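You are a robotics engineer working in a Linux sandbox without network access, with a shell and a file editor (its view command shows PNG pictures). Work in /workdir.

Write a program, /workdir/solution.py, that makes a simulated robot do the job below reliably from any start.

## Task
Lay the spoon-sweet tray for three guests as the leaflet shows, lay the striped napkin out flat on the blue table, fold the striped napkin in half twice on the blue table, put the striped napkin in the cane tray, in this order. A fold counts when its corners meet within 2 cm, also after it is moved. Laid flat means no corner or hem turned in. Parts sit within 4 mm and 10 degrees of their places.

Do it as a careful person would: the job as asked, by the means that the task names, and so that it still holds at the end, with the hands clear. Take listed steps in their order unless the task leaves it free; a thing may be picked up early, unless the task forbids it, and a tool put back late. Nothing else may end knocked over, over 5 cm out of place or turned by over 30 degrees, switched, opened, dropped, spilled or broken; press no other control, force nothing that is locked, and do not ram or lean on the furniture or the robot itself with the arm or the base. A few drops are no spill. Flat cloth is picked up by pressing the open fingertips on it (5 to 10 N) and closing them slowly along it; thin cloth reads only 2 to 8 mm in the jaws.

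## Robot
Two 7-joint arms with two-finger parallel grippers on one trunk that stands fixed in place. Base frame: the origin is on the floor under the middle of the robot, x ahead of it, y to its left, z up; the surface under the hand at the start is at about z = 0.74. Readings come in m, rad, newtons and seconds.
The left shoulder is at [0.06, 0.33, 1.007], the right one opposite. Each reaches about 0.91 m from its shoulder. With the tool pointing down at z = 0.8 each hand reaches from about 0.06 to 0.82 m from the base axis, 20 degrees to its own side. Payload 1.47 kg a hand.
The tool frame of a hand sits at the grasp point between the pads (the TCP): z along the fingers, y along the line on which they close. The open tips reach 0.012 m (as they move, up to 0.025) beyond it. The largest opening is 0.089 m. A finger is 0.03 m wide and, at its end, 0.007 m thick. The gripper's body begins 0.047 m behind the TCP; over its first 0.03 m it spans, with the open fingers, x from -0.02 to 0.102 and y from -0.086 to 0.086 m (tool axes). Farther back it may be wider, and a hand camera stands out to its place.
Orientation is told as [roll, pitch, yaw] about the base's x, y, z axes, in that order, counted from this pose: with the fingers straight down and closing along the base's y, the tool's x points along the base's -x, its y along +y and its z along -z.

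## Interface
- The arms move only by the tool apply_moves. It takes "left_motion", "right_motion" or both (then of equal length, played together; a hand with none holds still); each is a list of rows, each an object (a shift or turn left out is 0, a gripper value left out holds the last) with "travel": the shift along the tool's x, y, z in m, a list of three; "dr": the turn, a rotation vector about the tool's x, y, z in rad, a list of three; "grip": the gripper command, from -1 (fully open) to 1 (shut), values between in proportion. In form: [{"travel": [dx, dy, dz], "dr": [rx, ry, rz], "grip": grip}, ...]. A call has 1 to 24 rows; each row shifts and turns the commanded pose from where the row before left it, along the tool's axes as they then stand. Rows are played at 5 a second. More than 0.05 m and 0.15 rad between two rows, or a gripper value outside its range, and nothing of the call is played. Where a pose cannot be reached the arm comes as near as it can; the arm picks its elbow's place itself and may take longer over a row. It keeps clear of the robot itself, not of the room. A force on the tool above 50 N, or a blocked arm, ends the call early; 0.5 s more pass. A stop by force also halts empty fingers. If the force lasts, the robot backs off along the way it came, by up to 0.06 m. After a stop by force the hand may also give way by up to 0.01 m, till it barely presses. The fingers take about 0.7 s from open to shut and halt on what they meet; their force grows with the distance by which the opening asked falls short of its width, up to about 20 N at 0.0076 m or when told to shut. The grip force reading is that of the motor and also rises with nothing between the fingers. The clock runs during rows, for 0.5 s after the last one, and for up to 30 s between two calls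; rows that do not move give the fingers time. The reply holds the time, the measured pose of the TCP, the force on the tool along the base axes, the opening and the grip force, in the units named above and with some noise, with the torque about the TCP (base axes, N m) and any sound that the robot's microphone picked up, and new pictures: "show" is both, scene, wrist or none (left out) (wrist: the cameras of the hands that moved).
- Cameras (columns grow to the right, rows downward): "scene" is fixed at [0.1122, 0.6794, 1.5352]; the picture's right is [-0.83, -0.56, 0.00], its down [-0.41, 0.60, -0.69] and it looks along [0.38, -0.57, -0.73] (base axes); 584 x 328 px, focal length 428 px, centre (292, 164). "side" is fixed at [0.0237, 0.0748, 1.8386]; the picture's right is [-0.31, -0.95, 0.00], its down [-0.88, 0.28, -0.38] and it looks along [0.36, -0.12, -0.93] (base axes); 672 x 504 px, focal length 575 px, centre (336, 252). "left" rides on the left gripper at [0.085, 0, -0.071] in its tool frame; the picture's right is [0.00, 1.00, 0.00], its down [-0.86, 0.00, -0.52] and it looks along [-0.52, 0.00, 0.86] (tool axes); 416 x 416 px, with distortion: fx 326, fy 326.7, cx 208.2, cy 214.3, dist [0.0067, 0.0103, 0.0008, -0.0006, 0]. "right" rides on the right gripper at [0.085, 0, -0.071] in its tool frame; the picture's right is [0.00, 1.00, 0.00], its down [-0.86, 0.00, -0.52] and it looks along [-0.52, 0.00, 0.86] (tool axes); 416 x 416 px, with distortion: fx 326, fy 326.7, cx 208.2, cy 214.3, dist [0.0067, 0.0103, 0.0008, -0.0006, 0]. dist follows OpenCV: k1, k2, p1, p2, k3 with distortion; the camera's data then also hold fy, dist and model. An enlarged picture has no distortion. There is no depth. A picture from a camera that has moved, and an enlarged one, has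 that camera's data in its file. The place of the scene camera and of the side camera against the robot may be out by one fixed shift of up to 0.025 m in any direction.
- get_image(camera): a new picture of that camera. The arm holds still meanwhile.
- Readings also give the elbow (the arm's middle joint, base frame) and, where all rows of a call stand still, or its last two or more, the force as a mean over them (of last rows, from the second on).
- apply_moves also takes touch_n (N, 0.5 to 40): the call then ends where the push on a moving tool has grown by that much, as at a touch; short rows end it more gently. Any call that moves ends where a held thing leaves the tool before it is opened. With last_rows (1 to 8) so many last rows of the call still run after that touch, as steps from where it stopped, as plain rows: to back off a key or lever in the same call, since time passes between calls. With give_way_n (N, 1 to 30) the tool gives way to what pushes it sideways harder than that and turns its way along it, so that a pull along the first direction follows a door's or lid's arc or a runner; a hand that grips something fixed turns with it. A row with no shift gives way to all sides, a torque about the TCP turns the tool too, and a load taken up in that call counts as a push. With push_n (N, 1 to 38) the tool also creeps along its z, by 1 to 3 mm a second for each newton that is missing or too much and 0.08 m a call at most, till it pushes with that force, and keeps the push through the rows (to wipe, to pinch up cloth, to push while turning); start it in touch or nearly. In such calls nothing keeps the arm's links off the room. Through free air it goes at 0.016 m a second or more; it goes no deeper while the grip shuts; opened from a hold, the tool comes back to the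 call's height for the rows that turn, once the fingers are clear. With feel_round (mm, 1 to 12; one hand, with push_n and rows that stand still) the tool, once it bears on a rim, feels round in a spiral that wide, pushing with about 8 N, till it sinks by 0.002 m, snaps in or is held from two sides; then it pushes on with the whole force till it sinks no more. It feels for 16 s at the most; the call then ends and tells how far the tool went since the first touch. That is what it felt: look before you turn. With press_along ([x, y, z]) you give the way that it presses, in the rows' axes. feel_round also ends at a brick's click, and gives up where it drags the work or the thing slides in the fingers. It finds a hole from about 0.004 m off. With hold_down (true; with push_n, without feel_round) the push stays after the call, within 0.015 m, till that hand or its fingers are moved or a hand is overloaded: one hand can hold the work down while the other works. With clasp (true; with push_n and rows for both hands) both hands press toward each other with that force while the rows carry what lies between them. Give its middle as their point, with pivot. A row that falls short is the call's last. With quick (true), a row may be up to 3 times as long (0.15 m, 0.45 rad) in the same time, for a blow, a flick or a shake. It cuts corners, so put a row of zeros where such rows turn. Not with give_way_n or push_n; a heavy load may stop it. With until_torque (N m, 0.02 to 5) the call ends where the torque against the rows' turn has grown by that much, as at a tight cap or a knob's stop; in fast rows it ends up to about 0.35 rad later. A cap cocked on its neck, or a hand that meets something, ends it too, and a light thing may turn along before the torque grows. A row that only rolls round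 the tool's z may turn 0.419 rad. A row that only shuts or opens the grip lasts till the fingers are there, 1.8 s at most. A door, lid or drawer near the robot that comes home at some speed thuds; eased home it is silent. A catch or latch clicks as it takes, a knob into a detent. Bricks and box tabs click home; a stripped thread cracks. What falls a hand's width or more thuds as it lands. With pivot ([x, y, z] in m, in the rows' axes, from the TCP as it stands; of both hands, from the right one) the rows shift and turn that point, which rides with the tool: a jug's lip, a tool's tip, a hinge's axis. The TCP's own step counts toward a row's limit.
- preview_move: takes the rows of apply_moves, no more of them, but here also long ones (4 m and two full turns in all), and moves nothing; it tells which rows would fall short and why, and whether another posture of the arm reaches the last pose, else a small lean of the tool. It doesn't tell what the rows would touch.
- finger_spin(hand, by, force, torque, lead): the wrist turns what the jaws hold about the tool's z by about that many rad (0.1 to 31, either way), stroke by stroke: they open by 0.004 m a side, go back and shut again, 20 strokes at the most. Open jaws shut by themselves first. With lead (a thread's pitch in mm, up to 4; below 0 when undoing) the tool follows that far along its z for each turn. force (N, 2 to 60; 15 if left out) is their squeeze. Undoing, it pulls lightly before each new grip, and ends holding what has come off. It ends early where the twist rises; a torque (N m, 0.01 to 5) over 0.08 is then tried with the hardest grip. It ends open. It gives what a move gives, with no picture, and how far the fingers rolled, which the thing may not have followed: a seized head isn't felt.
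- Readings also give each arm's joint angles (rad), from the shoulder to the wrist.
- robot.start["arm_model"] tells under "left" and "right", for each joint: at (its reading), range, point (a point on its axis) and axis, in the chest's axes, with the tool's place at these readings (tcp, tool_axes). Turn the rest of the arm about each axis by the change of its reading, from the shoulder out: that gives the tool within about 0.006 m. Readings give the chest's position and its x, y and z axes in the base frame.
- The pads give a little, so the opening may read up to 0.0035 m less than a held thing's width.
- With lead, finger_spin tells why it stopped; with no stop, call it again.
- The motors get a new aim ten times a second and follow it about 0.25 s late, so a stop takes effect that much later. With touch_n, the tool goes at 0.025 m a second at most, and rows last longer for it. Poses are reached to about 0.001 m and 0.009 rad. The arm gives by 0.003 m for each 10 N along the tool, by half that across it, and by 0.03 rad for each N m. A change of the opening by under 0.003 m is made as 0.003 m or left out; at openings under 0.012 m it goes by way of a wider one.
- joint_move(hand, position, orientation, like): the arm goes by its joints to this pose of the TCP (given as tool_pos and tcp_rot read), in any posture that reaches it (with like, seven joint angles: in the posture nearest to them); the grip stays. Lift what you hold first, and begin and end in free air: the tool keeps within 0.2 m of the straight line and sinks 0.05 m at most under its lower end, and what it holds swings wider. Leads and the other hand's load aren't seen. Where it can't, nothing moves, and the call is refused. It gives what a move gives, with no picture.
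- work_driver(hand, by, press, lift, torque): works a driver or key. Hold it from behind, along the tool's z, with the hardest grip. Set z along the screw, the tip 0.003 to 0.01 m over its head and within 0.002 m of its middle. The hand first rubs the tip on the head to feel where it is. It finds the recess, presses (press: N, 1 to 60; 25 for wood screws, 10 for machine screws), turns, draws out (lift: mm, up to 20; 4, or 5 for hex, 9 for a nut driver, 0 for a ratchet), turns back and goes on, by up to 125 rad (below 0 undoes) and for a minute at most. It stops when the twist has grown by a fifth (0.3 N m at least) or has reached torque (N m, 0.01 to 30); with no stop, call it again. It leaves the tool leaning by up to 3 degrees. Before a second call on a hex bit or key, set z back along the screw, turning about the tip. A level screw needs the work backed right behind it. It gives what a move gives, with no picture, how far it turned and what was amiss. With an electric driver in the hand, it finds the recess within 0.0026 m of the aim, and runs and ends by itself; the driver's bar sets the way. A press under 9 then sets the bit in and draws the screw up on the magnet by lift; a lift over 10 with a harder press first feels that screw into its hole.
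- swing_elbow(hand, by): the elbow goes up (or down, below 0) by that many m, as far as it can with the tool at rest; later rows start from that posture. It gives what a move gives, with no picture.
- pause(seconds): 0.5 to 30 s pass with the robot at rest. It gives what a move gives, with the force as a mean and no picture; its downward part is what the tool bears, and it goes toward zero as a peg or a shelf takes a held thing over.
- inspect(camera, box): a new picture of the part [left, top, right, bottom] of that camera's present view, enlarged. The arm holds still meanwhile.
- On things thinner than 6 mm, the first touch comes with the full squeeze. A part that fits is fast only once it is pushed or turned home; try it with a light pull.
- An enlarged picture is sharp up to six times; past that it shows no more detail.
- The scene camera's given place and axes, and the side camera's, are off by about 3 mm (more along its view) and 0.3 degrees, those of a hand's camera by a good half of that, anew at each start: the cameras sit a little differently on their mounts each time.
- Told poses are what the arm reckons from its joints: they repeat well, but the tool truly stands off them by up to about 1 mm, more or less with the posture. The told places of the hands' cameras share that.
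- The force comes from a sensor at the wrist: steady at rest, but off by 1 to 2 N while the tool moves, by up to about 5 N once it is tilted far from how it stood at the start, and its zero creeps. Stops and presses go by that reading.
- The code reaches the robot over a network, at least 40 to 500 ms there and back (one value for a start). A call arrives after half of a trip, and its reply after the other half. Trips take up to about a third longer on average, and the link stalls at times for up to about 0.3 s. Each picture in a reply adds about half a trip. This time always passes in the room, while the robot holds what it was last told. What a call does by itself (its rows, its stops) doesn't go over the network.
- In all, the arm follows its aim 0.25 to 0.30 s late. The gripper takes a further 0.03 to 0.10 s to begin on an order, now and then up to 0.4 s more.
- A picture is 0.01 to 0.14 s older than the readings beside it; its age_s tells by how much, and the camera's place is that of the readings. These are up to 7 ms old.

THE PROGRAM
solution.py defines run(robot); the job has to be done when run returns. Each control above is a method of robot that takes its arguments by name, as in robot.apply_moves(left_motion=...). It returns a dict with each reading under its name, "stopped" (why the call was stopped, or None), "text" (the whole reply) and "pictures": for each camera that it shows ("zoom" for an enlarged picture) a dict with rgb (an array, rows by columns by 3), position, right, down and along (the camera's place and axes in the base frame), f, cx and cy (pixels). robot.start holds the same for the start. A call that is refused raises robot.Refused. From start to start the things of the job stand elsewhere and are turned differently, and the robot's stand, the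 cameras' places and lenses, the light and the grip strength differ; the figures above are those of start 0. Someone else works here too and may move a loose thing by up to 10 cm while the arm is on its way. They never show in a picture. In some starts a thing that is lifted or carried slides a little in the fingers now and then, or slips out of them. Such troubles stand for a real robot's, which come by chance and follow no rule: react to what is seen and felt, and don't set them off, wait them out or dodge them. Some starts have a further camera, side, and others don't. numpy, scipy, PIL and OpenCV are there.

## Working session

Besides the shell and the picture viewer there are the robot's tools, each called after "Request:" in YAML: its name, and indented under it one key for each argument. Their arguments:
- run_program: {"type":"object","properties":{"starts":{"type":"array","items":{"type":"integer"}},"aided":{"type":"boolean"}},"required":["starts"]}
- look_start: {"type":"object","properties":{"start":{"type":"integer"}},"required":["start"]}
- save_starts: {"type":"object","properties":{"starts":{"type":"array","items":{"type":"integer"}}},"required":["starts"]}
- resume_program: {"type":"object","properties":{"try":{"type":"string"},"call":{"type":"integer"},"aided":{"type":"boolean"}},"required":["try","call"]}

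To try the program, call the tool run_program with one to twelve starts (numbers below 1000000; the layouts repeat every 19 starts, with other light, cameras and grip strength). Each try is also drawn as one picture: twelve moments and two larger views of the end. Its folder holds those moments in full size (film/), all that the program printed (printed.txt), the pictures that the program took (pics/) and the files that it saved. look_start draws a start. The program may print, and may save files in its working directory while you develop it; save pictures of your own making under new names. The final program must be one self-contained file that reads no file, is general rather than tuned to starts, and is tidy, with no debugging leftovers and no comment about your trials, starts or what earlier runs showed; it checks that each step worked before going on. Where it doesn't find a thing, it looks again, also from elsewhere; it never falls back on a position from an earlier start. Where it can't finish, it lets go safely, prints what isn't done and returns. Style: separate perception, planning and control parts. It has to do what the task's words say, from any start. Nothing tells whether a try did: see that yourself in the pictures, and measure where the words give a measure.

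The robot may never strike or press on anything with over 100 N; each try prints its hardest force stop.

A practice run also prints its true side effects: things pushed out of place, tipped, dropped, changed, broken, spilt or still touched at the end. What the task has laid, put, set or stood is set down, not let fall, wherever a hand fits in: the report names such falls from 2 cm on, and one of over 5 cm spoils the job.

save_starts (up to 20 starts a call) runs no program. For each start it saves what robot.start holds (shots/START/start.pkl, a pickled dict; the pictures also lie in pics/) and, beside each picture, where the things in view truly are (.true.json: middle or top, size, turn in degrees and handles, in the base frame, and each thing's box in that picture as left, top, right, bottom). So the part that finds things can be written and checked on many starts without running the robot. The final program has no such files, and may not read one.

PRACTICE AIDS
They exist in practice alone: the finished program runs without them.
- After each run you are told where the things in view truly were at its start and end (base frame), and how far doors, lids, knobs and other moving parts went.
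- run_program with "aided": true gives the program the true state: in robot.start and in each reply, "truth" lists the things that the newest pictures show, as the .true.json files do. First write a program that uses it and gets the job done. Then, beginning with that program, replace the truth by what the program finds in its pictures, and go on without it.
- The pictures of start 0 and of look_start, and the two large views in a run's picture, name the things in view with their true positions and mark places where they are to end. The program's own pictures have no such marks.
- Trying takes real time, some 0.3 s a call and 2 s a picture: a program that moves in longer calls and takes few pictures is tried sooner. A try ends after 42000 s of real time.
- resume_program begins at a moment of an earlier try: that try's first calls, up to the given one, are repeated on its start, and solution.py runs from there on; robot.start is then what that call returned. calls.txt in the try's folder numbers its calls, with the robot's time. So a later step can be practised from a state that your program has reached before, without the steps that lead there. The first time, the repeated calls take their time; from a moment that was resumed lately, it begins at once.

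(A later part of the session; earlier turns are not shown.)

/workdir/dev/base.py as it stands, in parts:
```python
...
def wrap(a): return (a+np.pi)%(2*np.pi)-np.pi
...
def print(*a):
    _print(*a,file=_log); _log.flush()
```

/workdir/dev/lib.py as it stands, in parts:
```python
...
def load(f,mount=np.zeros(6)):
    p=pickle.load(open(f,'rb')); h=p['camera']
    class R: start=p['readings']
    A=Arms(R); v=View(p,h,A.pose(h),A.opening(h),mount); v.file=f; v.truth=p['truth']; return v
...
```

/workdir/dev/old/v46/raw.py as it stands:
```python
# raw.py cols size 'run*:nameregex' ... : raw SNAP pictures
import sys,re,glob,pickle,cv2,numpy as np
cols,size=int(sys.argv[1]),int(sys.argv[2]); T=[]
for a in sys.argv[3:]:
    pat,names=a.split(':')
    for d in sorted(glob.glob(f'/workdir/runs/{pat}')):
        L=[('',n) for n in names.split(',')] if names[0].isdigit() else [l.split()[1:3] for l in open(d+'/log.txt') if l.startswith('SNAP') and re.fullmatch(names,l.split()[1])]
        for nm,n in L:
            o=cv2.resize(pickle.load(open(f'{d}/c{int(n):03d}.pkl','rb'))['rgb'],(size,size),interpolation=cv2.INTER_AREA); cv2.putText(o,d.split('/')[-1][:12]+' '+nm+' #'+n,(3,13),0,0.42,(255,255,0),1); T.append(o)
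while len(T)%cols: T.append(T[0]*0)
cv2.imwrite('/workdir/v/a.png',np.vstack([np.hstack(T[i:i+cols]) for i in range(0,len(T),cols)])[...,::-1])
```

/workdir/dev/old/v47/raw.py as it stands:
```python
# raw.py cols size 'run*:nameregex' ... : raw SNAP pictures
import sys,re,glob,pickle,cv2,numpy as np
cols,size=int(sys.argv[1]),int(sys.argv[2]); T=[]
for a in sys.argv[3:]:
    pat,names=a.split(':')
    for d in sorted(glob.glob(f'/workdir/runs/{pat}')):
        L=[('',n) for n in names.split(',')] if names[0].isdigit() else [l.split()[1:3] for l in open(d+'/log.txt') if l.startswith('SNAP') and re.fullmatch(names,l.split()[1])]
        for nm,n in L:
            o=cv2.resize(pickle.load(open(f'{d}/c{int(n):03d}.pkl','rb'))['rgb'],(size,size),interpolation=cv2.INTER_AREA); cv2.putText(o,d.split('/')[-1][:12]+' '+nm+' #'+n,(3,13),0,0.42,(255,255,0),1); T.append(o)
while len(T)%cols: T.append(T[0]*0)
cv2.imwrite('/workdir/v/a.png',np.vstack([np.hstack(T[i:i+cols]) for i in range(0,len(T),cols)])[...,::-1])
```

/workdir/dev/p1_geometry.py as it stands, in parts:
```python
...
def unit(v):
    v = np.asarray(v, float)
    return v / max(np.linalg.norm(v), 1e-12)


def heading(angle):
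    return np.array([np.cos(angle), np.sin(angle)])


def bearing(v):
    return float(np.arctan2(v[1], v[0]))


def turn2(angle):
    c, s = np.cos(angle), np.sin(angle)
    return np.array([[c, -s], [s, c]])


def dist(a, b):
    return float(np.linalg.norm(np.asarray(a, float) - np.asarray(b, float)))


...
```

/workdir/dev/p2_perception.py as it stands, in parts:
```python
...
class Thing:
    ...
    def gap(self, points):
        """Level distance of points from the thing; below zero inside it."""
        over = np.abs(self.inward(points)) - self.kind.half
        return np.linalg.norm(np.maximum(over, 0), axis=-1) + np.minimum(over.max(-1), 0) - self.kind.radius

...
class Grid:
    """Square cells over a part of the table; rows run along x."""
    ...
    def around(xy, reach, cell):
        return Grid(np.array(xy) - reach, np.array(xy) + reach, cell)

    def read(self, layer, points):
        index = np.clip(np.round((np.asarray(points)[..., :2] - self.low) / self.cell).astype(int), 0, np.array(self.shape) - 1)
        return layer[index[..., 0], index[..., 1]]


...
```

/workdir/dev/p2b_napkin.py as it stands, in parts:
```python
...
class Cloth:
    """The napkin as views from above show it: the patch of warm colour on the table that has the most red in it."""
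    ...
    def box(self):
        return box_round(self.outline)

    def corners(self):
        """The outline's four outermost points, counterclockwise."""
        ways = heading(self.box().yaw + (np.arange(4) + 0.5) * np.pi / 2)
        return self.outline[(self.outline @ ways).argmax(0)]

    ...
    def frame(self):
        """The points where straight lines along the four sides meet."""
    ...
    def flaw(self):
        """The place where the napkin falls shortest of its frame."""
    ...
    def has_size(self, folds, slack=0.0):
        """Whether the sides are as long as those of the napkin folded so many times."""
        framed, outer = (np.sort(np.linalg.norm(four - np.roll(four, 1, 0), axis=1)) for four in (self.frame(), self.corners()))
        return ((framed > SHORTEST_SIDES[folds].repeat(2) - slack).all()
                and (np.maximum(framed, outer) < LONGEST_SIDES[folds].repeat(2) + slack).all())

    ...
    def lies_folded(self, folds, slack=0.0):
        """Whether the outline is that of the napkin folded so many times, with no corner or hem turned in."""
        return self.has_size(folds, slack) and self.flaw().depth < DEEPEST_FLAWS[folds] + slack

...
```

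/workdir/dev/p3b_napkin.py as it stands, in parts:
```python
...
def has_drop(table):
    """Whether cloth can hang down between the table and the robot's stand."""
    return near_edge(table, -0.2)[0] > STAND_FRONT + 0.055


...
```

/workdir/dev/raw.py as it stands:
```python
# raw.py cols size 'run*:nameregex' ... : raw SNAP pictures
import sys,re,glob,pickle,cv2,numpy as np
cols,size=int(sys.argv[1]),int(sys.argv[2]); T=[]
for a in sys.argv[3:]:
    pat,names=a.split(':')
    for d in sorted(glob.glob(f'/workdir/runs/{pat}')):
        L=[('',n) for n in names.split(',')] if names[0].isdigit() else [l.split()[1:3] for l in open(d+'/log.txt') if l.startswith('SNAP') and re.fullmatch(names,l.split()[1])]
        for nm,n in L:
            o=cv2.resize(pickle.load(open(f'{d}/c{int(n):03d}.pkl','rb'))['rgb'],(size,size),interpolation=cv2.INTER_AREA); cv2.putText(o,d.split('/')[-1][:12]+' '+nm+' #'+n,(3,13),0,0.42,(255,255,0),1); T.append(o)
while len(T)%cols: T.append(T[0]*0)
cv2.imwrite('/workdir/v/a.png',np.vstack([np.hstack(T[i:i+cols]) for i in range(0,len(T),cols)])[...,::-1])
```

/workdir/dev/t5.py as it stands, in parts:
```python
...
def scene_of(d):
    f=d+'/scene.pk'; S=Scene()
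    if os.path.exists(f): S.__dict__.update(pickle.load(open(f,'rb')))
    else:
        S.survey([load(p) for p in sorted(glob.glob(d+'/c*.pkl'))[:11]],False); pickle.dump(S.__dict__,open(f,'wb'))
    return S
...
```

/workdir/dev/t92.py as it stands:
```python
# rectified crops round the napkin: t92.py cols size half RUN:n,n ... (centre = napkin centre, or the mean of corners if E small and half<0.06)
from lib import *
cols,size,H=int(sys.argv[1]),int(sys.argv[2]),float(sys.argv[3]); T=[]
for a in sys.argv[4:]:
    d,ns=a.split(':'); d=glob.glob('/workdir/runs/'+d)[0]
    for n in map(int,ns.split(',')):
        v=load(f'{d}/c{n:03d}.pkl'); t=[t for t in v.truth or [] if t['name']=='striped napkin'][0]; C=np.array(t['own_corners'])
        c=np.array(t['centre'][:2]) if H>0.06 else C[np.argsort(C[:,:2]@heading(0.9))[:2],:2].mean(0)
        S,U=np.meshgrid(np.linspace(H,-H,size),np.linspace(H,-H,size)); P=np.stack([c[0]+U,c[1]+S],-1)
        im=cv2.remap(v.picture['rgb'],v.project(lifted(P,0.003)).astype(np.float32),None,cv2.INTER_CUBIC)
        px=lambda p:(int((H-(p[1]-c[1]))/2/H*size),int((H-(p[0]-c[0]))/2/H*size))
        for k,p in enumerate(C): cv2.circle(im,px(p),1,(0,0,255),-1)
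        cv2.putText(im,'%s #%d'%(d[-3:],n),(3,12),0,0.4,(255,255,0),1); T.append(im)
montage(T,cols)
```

```bash
cd /workdir/dev; cat > t96.py <<'EOF'
# fold 1: for each true corner: before (distance outside the seen frame along both axes, z, bluntness), after (along, across, z); far = lower layer
from lib import *
from t5 import scene_of
import re,pickle
P=lambda s:[float(x) for x in re.findall(r'-?\d+\.\d+',s)]
out=[]
for d in sorted(sum((glob.glob('/workdir/runs/'+a) for a in sys.argv[1:]),[])):
    L=open(d+'/log.txt').read().split('\n'); on=False; S=None
    for i,l in enumerate(L):
        if l.startswith('SNAP view'):
            n=int(l.split()[2])
            if on:
                on=False
                if S is None: S=scene_of(d); S.loose=[]; S.seated=[]; S.forks_in_block=[]; S.basket=None
                V=[load(f'{d}/c{k:03d}.pkl') for k in (last,n)]; T=[[t for t in v.truth if t['name']=='striped napkin'][0] for v in V]
                c0,c1=[Cloth([v],Grid.around(t['centre'][:2],0.26,0.001),S) for v,t in zip(V,T)]; C0,C1=[np.array(t['own_corners']) for t in T]
                R0=(C0[:,:2]-f[:2])@turn2(f[2]); order=np.lexsort((R0[:,0]<0,R0[:,1]<0))
                R1=(C1[:,:2]-c1.box().xy)@turn2(f[7]+wrap(c1.box().yaw-f[7],np.pi/2)); R1=np.c_[np.abs(R1[:,1])-.135,-R1[:,0]-.065,C1[:,2]-.74]*1000
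                F=c0.frame(); gap=[1000*min(dist(c[:2],q) for q in F) for c in C0]; dep=[-1000*c0.grid.read(c0.inside,min(F,key=lambda q:dist(c[:2],q))) for c in C0]
                e=[1000*dist(C1[order[k]],C1[order[k+1]]) for k in (0,2)]
                out.append((max(e),'%s %s %4d %4d'%(d[-12:-9]+'_'+d[-3:],'edge' if has_drop(S.table) else 'slot',last,n)+' '+'|'.join('g%2.0f d%1.0f z%2.0f>%3.0f%4.0f%3.0f'%(gap[k],max(dep[k],0),1000*(C0[k,2]-.74),*R1[k]) for k in order)+' e%2.0f %2.0f d%.0f'%(*e,1000*c1.flaw().depth)))
            last=n
        if l.startswith('FOLD'):
            f=P(l); on=f[3]>0.2 and not any(x.startswith('SETBACK') for x in L[i:i+14])
print('left lower | left upper | right lower | right upper')
for e,s in sorted(out): print(s)
EOF
OMP_NUM_THREADS=1 python3 t96.py '065*' '066*' '067*' '072*'
```

```text
left lower | left upper | right lower | right upper
072_322 edge  521  541 g 0 d3 z 1>  3   4  1|g 1 d4 z 1> -0  -0  3|g 2 d2 z 6>  3   1  1|g 1 d3 z 2>  3   0  3 e 5  2 d4
067_305 edge  953  971 g 4 d0 z 4>  9   2  1|g 5 d4 z 1>  7   1  3|g 8 d2 z 6> -6   2  1|g 7 d4 z 1> -1   1  3 e 3  5 d3
067_306 edge  521  540 g 2 d3 z 7> -0   1  3|g 2 d4 z 1>  6  -0  3|g 4 d0 z 7>  3   2  1|g 2 d0 z 3>  1  -1  7 e 6  7 d4
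067_304 edge  736  756 g 4 d2 z 1>  2  -2  5|g 5 d1 z 6>  1   3  6|g 6 d6 z 1> -2  -2  3|g 0 d2 z 1>  5  -1  3 e 5  7 d5
072_324 edge  457  480 g 3 d5 z 1> -5  -3  2|g 4 d1 z 1>  1  -4  1|g 4 d4 z 1>  7  -3  1|g 3 d6 z 3>  1  -3  5 e 6  7 d4
067_310 edge  427  447 g 5 d0 z10>  6   3  1|g 9 d6 z 2>  0   1  5|g 7 d4 z 3> -3   1  1|g 1 d1 z 1>  3   1  1 e 7  6 d5
066_297 edge  596  615 g 8 d5 z10>  2   0  1|g 2 d3 z 1>  2   1  8|g 3 d1 z11> -3   2  1|g 2 d2 z 2>  4  -0  3 e 7  8 d4
067_308 edge  429  447 g 6 d0 z 4>  7  -3  1|g 4 d4 z 4>  4  -5  8|g 1 d1 z 6> -4  -4  1|g 6 d2 z 1>  1  -4  1 e 8  5 d4
066_301 edge  472  492 g 7 d3 z11> -4   1  1|g 1 d5 z 1>  4   1  2|g 6 d2 z10>  4   1  1|g 3 d0 z 3>  1   3  8 e 8  8 d5
072_312 edge  397  418 g 6 d4 z 9>  4  -1  1|g 2 d2 z 1>  2  -0  8|g 8 d6 z 5> -4   1  1|g 3 d2 z 1>  4   2  1 e 7  8 d5
066_300 edge  434  451 g 3 d1 z 1>  3   4  1|g 2 d1 z 3>  5   2  3|g 2 d2 z 1>  6   3  1|g 1 d0 z 7>  2   1  8 e 3  8 d3
067_307 edge  945  962 g 1 d4 z 1>  5   3  2|g 4 d2 z 3>  6   2 10|g 5 d4 z 1>  1   4  1|g 4 d3 z 1> -4   2  2 e 8  5 d4
072_316 edge  388  414 g 3 d0 z 1>  2   6  1|g 3 d1 z 1>  7   5  1|g 4 d3 z 1>  1   1  1|g 5 d1 z 6> -1   1  9 e 5  8 d4
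067_304 edge  857  876 g 4 d4 z 1>  5   1  3|g 3 d4 z 1> -2  -2  4|g 2 d0 z 3>  0  -3  1|g 2 d1 z 5>  5   0  7 e 8  8 d4
067_314 slot  789  810 g 4 d1 z 6> -3  -0  1|g 5 d5 z 1>  3   1  1|g 4 d2 z 6>  2   3  1|g 4 d4 z 1> -0   1  9 e 6  8 d4
072_334 slot  493  515 g 4 d3 z 1>  8   2  1|g 7 d1 z 1>  5   1  2|g 5 d1 z 4> -1  -2  1|g 5 d2 z 6> -4   2  8 e 3  9 d4
067_318 slot  519  540 g 8 d6 z14> -4  -1  1|g 2 d4 z 1>  4   3  1|g 4 d1 z 4>  4   2  1|g 4 d5 z 1>  3   2  4 e 9  3 d6
066_302 slot  818  839 g 7 d4 z 1>  3  -3  1|g 4 d3 z 6> -0   2  8|g 8 d3 z 8> -4  -0  1|g 2 d0 z 1>  1   4  4 e 9  7 d4
067_303 edge  703  720 g 4 d5 z 1>  4  -0  1|g 4 d5 z 1>  0  -6  3|g 5 d5 z 7> -4  -3  1|g 1 d2 z 2>  5  -2  2 e 7  9 d6
066_309 slot  503  525 g 2 d4 z 1>  7  -7  1|g 2 d2 z 1>  0  -1  3|g 1 d1 z 1> -5  -0  1|g 2 d0 z 5> -0   2  5 e 9  7 d8
066_302 slot  590  611 g 7 d4 z 1>  4  -2  2|g 6 d3 z 1> -1  -0  2|g 8 d4 z 5> -5   1  1|g 2 d2 z 3>  4   4  1 e 5  9 d6
066_296 slot  522  541 g 3 d2 z 4>  8   2  1|g 3 d1 z 6>  5   4 10|g 7 d2 z10> -5   3  1|g 4 d2 z 1> -1   3  3 e10  4 d4
066_300 edge  664  681 g 7 d4 z 1>  1  -2  3|g 2 d4 z 1>  5  -0  4|g 2 d4 z 1>  6   2  1|g 2 d0 z 5>  0   0  9 e 4 10 d6
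067_305 edge  704  724 g 2 d2 z 1>  9   2  6|g 3 d1 z 1>  3  -2  5|g 6 d1 z 2> -7   2  1|g 3 d2 z 1>  3   1  1 e 7 10 d4
066_309 slot  666  687 g 1 d3 z 2>  9   0  3|g 3 d2 z 1> -1  -2  3|g 4 d3 z 1> -6   2  2|g 6 d3 z 1> -2   0  2 e10  4 d8
066_293 edge  646  663 g 9 d1 z20>  5   2  1|g 3 d3 z 6>  1  -1 10|g12 d6 z13> -4   3  1|g 7 d4 z 1> -0   3  4 e10  5 d5
066_292 edge  395  414 g 2 d1 z 1>  4   4  1|g 2 d4 z 1> -1   0  2|g 4 d2 z 4>  4   3  1|g 2 d2 z 7>  2  -2 10 e 6 10 d3
067_306 edge  637  656 g 4 d1 z 1>  4   1  1|g 4 d1 z 4>  6  -1  5|g 8 d5 z 3>  2   1  1|g 6 d4 z 4> -5  -3  8 e 5 11 d4
066_298 slot  379  400 g 2 d3 z 1>  5   0  1|g 1 d5 z 1> -2   1  1|g 4 d2 z 4>  1   4  1|g 2 d1 z 9> -0   4 12 e 7 11 d6
067_314 slot  902  923 g 7 d6 z 1>  4  -8  1|g 2 d1 z 3>  3   3  3|g 4 d2 z 1> -6  -1  5|g 4 d2 z 6> -5  -6 15 e11 11 d7
067_304 edge  542  559 g 6 d4 z 7> -5   1  1|g 6 d6 z 1>  6   0  4|g 1 d1 z 2>  7   1  3|g 1 d4 z 1> -3   0  6 e11 10 d6
067_315 slot  848  867 g 3 d1 z 1>  5   2  1|g 4 d1 z 1>  3   3  1|g 6 d4 z 1> -1   1  1|g 7 d4 z10> -6  -4 10 e 2 11 d8
072_311 edge  601  690 g11 d3 z15>  3   3  1|g 6 d4 z 2> -1   1  7|g 7 d4 z 1> -6   2 10|g 4 d3 z 1>  6   3  9 e 7 12 d6
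067_304 edge  413  430 g 8 d5 z 8> -8   2  1|g 4 d4 z 1>  4   1  4|g 4 d5 z 1>  6   2  5|g 5 d0 z 1>  4   1  5 e12  2 d4
067_315 slot 1023 1042 g 1 d3 z 1>  4   1  1|g 6 d5 z10> -5   0 10|g 3 d2 z 1>  2   0  1|g 3 d3 z 1>  1   4  1 e13  4 d5
066_294 slot  679  698 g 2 d4 z 9>  0 -10  0|g 2 d2 z 2>  8   1  3|g 5 d6 z 8> -3  -3  7|g 6 d2 z10> -4  -1 13 e13  6 d3
067_308 edge  651  669 g 1 d3 z 2>  6  -0  1|g 5 d2 z 5>  1  -3 10|g13 d6 z12> -3  -0  1|g10 d1 z 9>  2  -7 11 e11 13 d3
067_313 slot  893  912 g 4 d2 z 1> -1  -0  7|g 3 d5 z 1>  5   1  9|g 8 d5 z 1> -4 -10 14|g12 d3 z10>-11   1 19 e 6 14 d5
066_292 edge  622  642 g 4 d1 z 6>  2   2  1|g 7 d5 z 8> -2  -4 14|g 4 d1 z 6>  2   2  1|g 3 d3 z 1>  2   2  2 e15  1 d5
072_312 edge  544  566 g 5 d4 z 1>  4   4  4|g 7 d4 z 9> -8  -3 11|g 1 d3 z 1>  2   4  1|g 4 d0 z 8>  4   0 11 e16 11 d2
066_297 edge  873  892 g 6 d4 z 8>  1  -1  1|g10 d6 z10> -3  -7 15|g 2 d3 z 5>  2   1  2|g 5 d4 z 1>  2  -3  2 e16  4 d6
067_318 slot  783  804 g 3 d1 z 4>  9  -2  1|g 7 d5 z10> -2  -6 12|g 8 d4 z 5> -9   1  1|g 2 d2 z 2>  3   3  3 e16 12 d5
067_303 edge  896  914 g 7 d6 z 1>  5   2  3|g 6 d4 z 8> -8  -5 11|g 2 d1 z 1> -1   3  6|g 0 d0 z 9>  0  -1 10 e17  6 d3
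067_317 slot  721  743 g 4 d3 z 3>  3   2  1|g 4 d6 z 1>  3  -1  3|g 3 d2 z 2> -4 -23 25|g 7 d4 z 1> -5  -6 27 e 4 17 d3
067_317 slot  507  526 g 2 d2 z 3>  9  -4  1|g 9 d3 z13> -2  -6 15|g 6 d5 z 3> -6  -5  1|g 6 d2 z 3> -1  -0  5 e18  8 d7
067_313 slot  654  673 g 8 d3 z14>  1  -0  1|g 6 d1 z10>  4  -4 20|g 7 d2 z 2>  3   3  1|g 8 d4 z 1> -8   4  2 e20 11 d5
067_307 edge 1190 1207 g 6 d6 z 1>  1   0  8|g 5 d3 z21> -6  -2 24|g 8 d1 z11>  1 -17  1|g12 d5 z 2> -3   3  1 e18 20 d5
067_315 slot  676  696 g 5 d1 z 7>  3   3  1|g 3 d4 z 1>  2   3  2|g 5 d1 z 8>  2   1  1|g10 d6 z 9>-11  -5 16 e 1 21 d6
072_326 edge  576  600 g 6 d3 z 2>  4   2  2|g 7 d1 z 2> -6   4  5|g12 d5 z 3>-11  -9  4|g 2 d4 z 4>  8   1  3 e11 22 d4
072_321 slot  408  433 g 4 d3 z 1>  7  -1  1|g 3 d3 z 1> -0  -0  2|g 2 d3 z 1>-16 -15  2|g 3 d3 z 1>  2   2  1 e 7 25 d6
072_328 slot  476  501 g 4 d2 z 1>  0   4  1|g 6 d4 z 8>  1  -2 10|g 2 d4 z 1>  2 -24 11|g 1 d1 z 1> -7  -0  1 e11 28 d10
```

```bash
cd /workdir/dev; python3 raw.py 5 320 '072*:shut1|shut2' 
```

```text
(no output)
```

View /workdir/v/a.png

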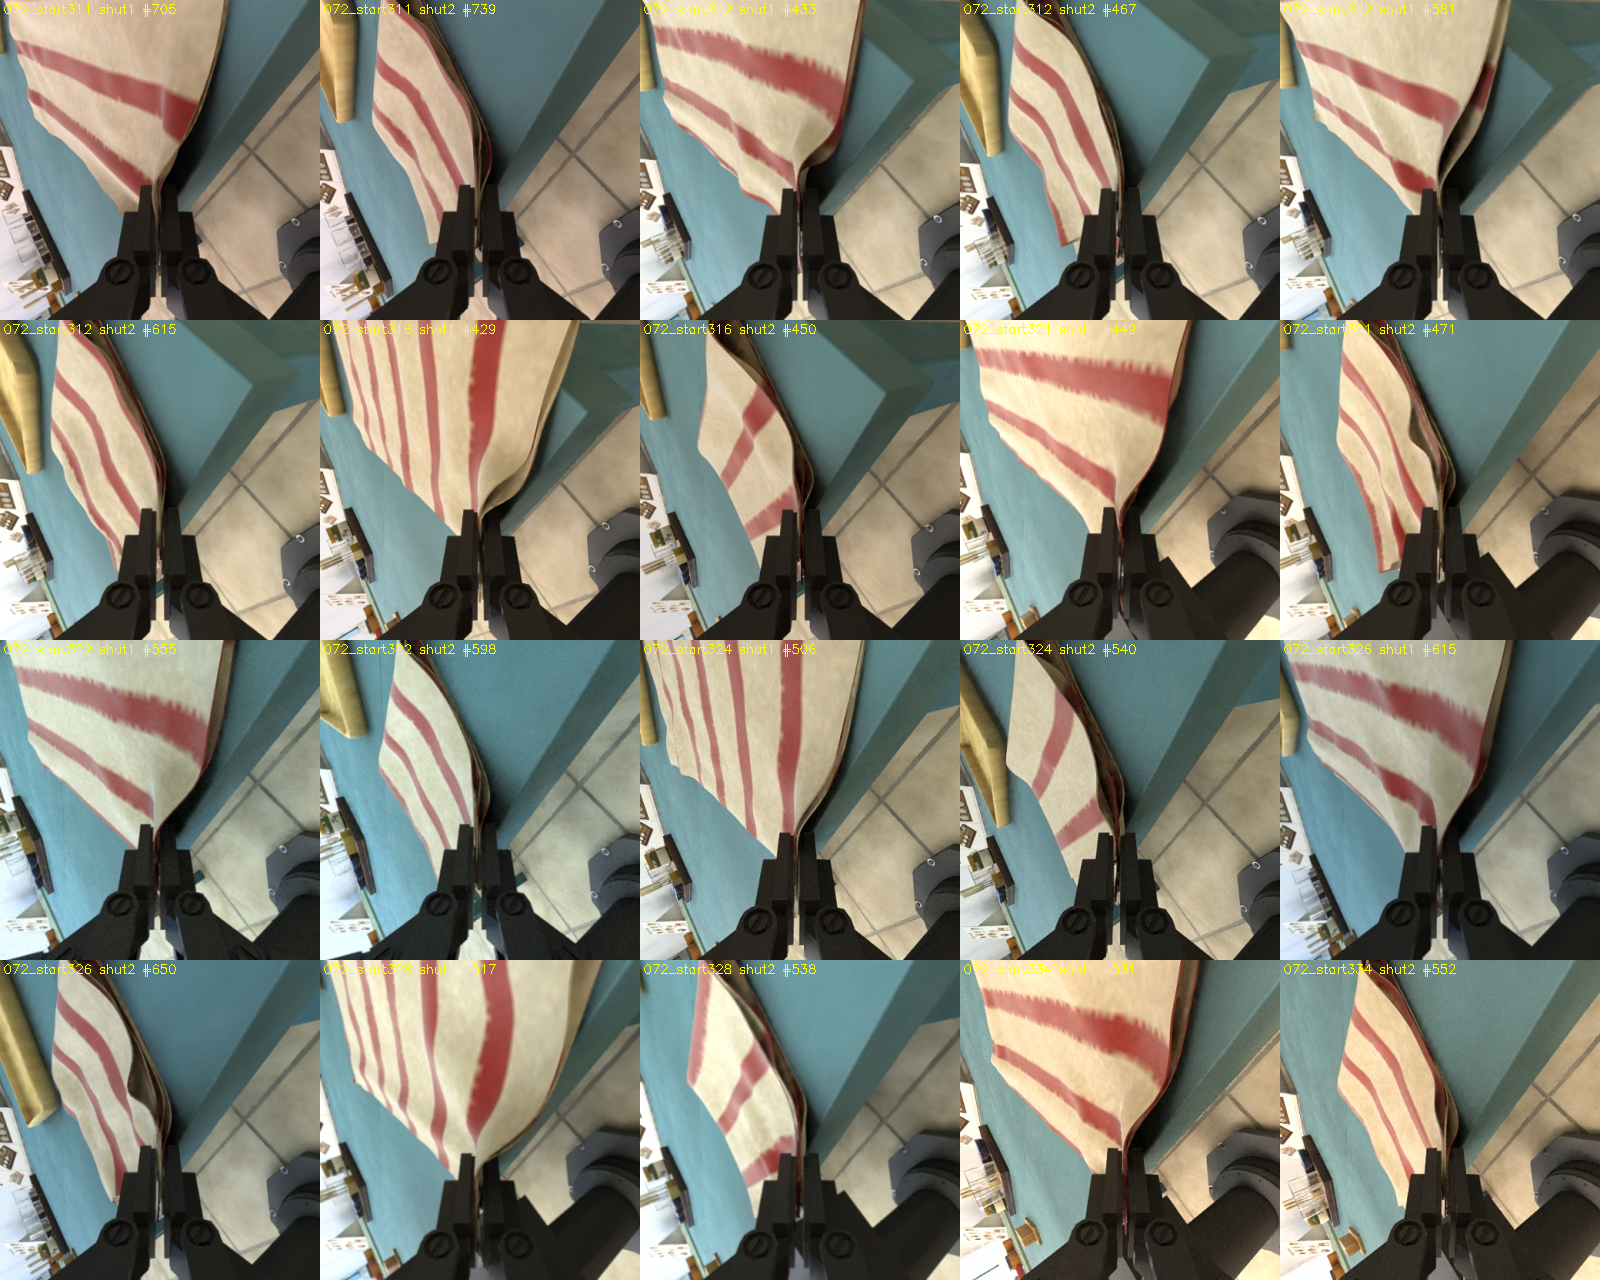

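```bash
cd /workdir/dev; OMP_NUM_THREADS=1 python3 t92.py 5 300 0.055 '072*311:711' '072*312:439,587' '072*316:435' '072*321:455' '072*322:561' '072*324:512' '072*326:621' '072*328:522' '072*334:537'
```

```text
(no output)
```

View /workdir/v/a.png

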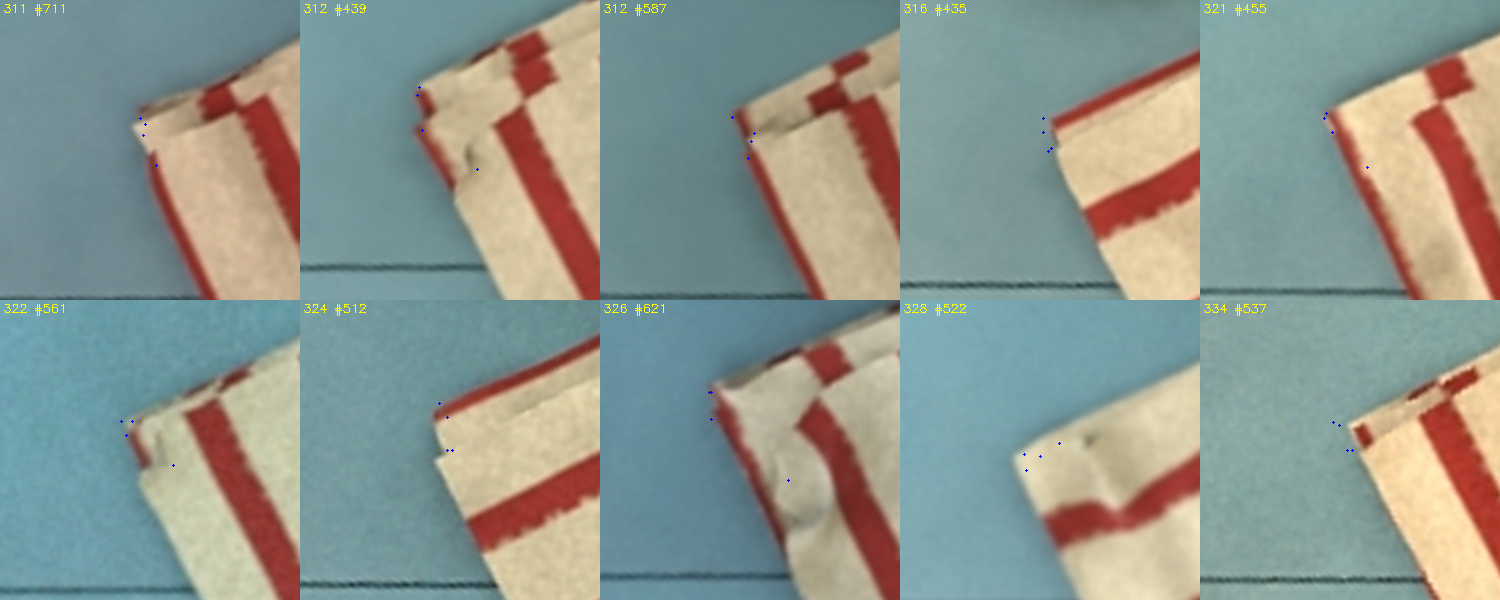

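```bash
cd /workdir/dev; ls ../runs | cut -c1-3 | uniq -c | awk '$1>3{printf "%s(%s) ",$2,$1}'; echo; OMP_NUM_THREADS=1 python3 t96.py '054*' '065*' 2>&1 | tail -24
```

```text
004(4) 006(4) 008(4) 011(10) 013(5) 014(12) 015(12) 017(8) 021(6) 026(8) 031(12) 032(12) 033(12) 034(12) 035(12) 036(12) 045(12) 054(12) 063(12) 065(12) 066(12) 067(12) 072(12) 
054_259 edge  649  668 g 3 d3 z 3>  2-135  6|g 2 d1 z 1>  2-132  2|g 2 d1 z 1>  3-134  6|g 5 d3 z 1>  6-130  1 e 5  7 d4
054_262 edge  695  713 g 4 d17 z 6> -3  -2  1|g 5 d4 z 1>  1   3  1|g 0 d1 z 7>  5  -0  1|g 1 d2 z 4>  4   1  8 e 6  7 d3
054_251 edge  419  440 g 3 d0 z 1>  3-131  1|g 3 d1 z 4> -0-128  1|g 5 d3 z 1>  0-130  7|g 2 d3 z 6>  6-127  1 e 5  8 d4
054_254 edge  907  927 g 4 d1 z10> -2-130 13|g 6 d2 z 1>  6-131  6|g 9 d4 z10>  3-126 13|g 2 d4 z 1> -2-130  4 e11 11 d5
054_262 edge 1112 1132 g 2 d19 z 1>  3-131  3|g 6 d3 z 7> -8-129  1|g 2 d3 z 1> -4-131  3|g 1 d0 z 5>  3-128  1 e11  8 d7
054_254 edge  637  657 g 7 d3 z 9>  2-134  9|g 4 d6 z 1> -3-128  1|g 8 d5 z 5> -4-131  7|g 3 d0 z 1>  4-131  1 e11 10 d3
054_254 edge  773  792 g 5 d2 z 8>  1-132 10|g 7 d1 z19> -2-126  1|g 3 d1 z 3>  1-132  5|g 1 d2 z 1>  4-130  1 e12  5 d4
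054_261 slot  810  829 g 6 d3 z 1> -2-132  2|g 6 d3 z 4> -1-128  1|g 1 d0 z 9>  3-132 11|g 5 d4 z 1>  8-134  1 e 4 12 d5
054_261 slot  690  710 g 6 d4 z 1> -3-133  2|g 5 d1 z 5>  0-130  1|g 2 d0 z 7>  2-131 11|g 5 d4 z 1>  8-133  1 e 4 12 d6
054_253 edge  421  441 g 4 d6 z 1>  7-130  1|g 3 d1 z11>  1-119  1|g 7 d1 z 9> -7-125 14|g 8 d5 z 1>  0-129 10 e14  9 d7
054_261 slot  377  396 g 0 d1 z 1>  2-132  5|g 4 d3 z 1> -4-131  1|g 7 d6 z 5> -3-132 19|g 4 d1 z 1>  4-120 15 e 7 15 d6
054_257 slot  440  459 g 1 d0 z 2> -2-133 16|g 4 d4 z 1>  3-119 15|g 3 d3 z 1>  7-130  2|g 3 d5 z 1> -0-127  1 e15  8 d5
054_252 slot  698  717 g 2 d3 z 2>  5-134  2|g 1 d2 z 5>  0-127  1|g 6 d4 z 1> -0-124  4|g13 d6 z16> -0-109  3 e 8 16 d5
054_256 slot  507  526 g 2 d3 z 1>  6-131  1|g 1 d1 z 1>  2-114  1|g 4 d1 z 4>  1-135  8|g 4 d4 z 1>  3-129  6 e17  7 d5
054_257 slot  661  681 g 3 d0 z 7> -3-132 13|g10 d2 z18>  6-122  1|g 6 d4 z 1>  1-131  2|g 5 d1 z 2> -1-129  1 e18  3 d5
054_255 edge  583  602 g 7 d4 z 1> -4-130 11|g14 d6 z14>-13-119  0|g 1 d1 z 1>  1-133  1|g 3 d0 z 1>  3-129  1 e18  4 d4
054_255 edge  859  877 g 4 d4 z 1> -1-133 15|g17 d7 z19> -9-127  0|g15 d9 z 2>-11-123  3|g 3 d2 z 3>  2-132  2 e18 16 d4
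054_256 slot  408  426 g 3 d6 z 1>  5-127  1|g 2 d3 z 2>  3-108  1|g 2 d0 z 5> -2-133 15|g 3 d3 z 1> -3-131 11 e19  5 d6
054_261 slot  540  559 g 4 d4 z 1>  2-126  3|g 5 d1 z 6> -5-129  1|g 9 d5 z12> -4-123 14|g 8 d6 z 1>  9-130  1 e 7 20 d8
054_258 slot  935  953 g 1 d1 z 1>  7   1  4|g 8 d0 z15> -6  -3 19|g10 d3 z11> -0 -11  1|g 6 d2 z 1> -0   0  5 e20 12 d3
054_262 edge  894  912 g 6 d31 z 1> -6  -5  1|g 6 d5 z 1>  5  -2  1|g 8 d5 z 9> 10  -6  1|g 2 d0 z 8> -8   1 12 e11 23 d10
054_251 edge  696  715 g 9 d6 z 1>  2 -11 10|g 5 d2 z 1>  0   3 13|g 7 d5 z 1> -5 -21 13|g 2 d6 z 2>  3   1 11 e15 24 d3
054_256 slot  669  688 g 5 d6 z 1> -1 -24 11|g 2 d2 z 5>  1  -1  6|g 3 d2 z 5> -0 -15  2|g 1 d1 z 3>  6  -2  2 e24 15 d4
054_256 slot  853  873 g 2 d2 z 3>  4-128  2|g 8 d6 z 3> -7-107 15|g 9 d6 z 4> -2-135  8|g 5 d4 z 1>  4-125  4 e27 12 d8
```

```bash
cd /workdir/dev; cat > t97.py <<'EOF'
from lib import *
from t5 import scene_of
import re,pickle
out=[]
for d in sorted(sum((glob.glob('/workdir/runs/'+a) for a in ('066*','067*','072*','054*')),[])):
    S=None
    for l in open(d+'/log.txt'):
        if l.startswith('SNAP view') and float(l.split()[4])>0.94:
            n=int(l.split()[2])
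            if S is None: S=scene_of(d); S.loose=[]; S.seated=[]; S.forks_in_block=[]; S.basket=None
            v=load(f'{d}/c{n:03d}.pkl'); t=[t for t in v.truth if t['name']=='striped napkin'][0]; C=np.array(t['own_corners'])
            c=Cloth([v],Grid.around(t['centre'][:2],0.26,0.001),S)
            if not c.has_size(0,0.004) or c.flaw().depth>0.0095: continue
            seen=v.eye+(C-v.eye)*((0.741-v.eye[2])/(C[:,2]-v.eye[2]))[:,None]; F=c.frame(); K=c.corners()
            shift=np.median([min(K,key=lambda q:dist(q,s[:2]))-s[:2] for s in seen],0)
            for k in range(4):
                i=np.argmin([dist(C[k,:2],q) for q in F]); way=bearing(unit(F[i]-F[i-1])+unit(F[i]-F[i-3]))
                sup=lambda a:(c.outline@heading(a)).max()
                b=[(sup(way+a)+sup(way-a)-2*np.cos(a)*sup(way))/np.sin(a) for a in (0.4,0.55)]
                out.append((d[-12:],n,c.lies_folded(0),1000*c.grid.read(c.inside,seen[k,:2]+shift),1000*(C[k,2]-.74),-1000*c.grid.read(c.inside,F[i]),*(1000*np.array(b)),1000*dist(F[i],C[k,:2]+shift)))
pickle.dump(out,open('corn.pk','wb'))
A=np.array([o[2:] for o in out],float); print(len(A),A[:,0].sum())
good=(A[:,1]<3)&(A[:,2]<6); print('good d',np.percentile(A[good,3],[50,90,97,99]),'b.4',np.percentile(A[good,4],[50,90,97,99]),'b.55',np.percentile(A[good,5],[50,90,97,99]))
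for o in sorted(out,key=lambda o:-o[6]):
    if o[3]>3.5 or o[2] and o[6]>9: print(o[0],o[1],'ok' if o[2] else '--','in%.0f z%.0f d%.0f b%.0f %.0f g%.0f'%o[3:])
EOF
OMP_NUM_THREADS=1 python3 t97.py; for s in 312 322 334 316 321; do grep -E '^(OVERHANG|SCOOP)' ../runs/072_start$s/log.txt | awk '{printf "%s %s; ", substr($1,1,2), $2} END{print ""}'; done
```

```text
OV -0.1025; OV 0.0227; SC 1.9; OV -0.2359; OV 0.0375; OV 0.0381; SC 3.7; OV -0.1019; OV 0.0223; SC 1.9; OV -0.2402; OV 0.0377; OV 0.0375; SC 3.1; 
OV -0.092; OV 0.0285; SC 2.4; OV -0.2279; OV 0.0358; OV 0.0392; OV 0.0391; SC 3.3; 
OV -0.1848; OV 0.0268; SC 2.3; OV -0.2249; OV 0.0419; SC 3.2; 
OV -0.1458; OV 0.0236; SC 2.4; OV -0.2318; OV 0.0385; SC 3.3; 
OV -0.2177; OV 0.0279; SC 2.5; OV -0.2363; OV 0.0384; SC 3.2; Traceback (most recent call last):
  File "/workdir/dev/t97.py", line 11, in <module>
    v=load(f'{d}/c{n:03d}.pkl'); t=[t for t in v.truth if t['name']=='striped napkin'][0]; C=np.array(t['own_corners'])
                                   ~~~~~~~~~~~~~~~~~~~~~~~~~~~~~~~~~~~~~~~~~~~~~~~~~~~^^^
IndexError: list index out of range
```

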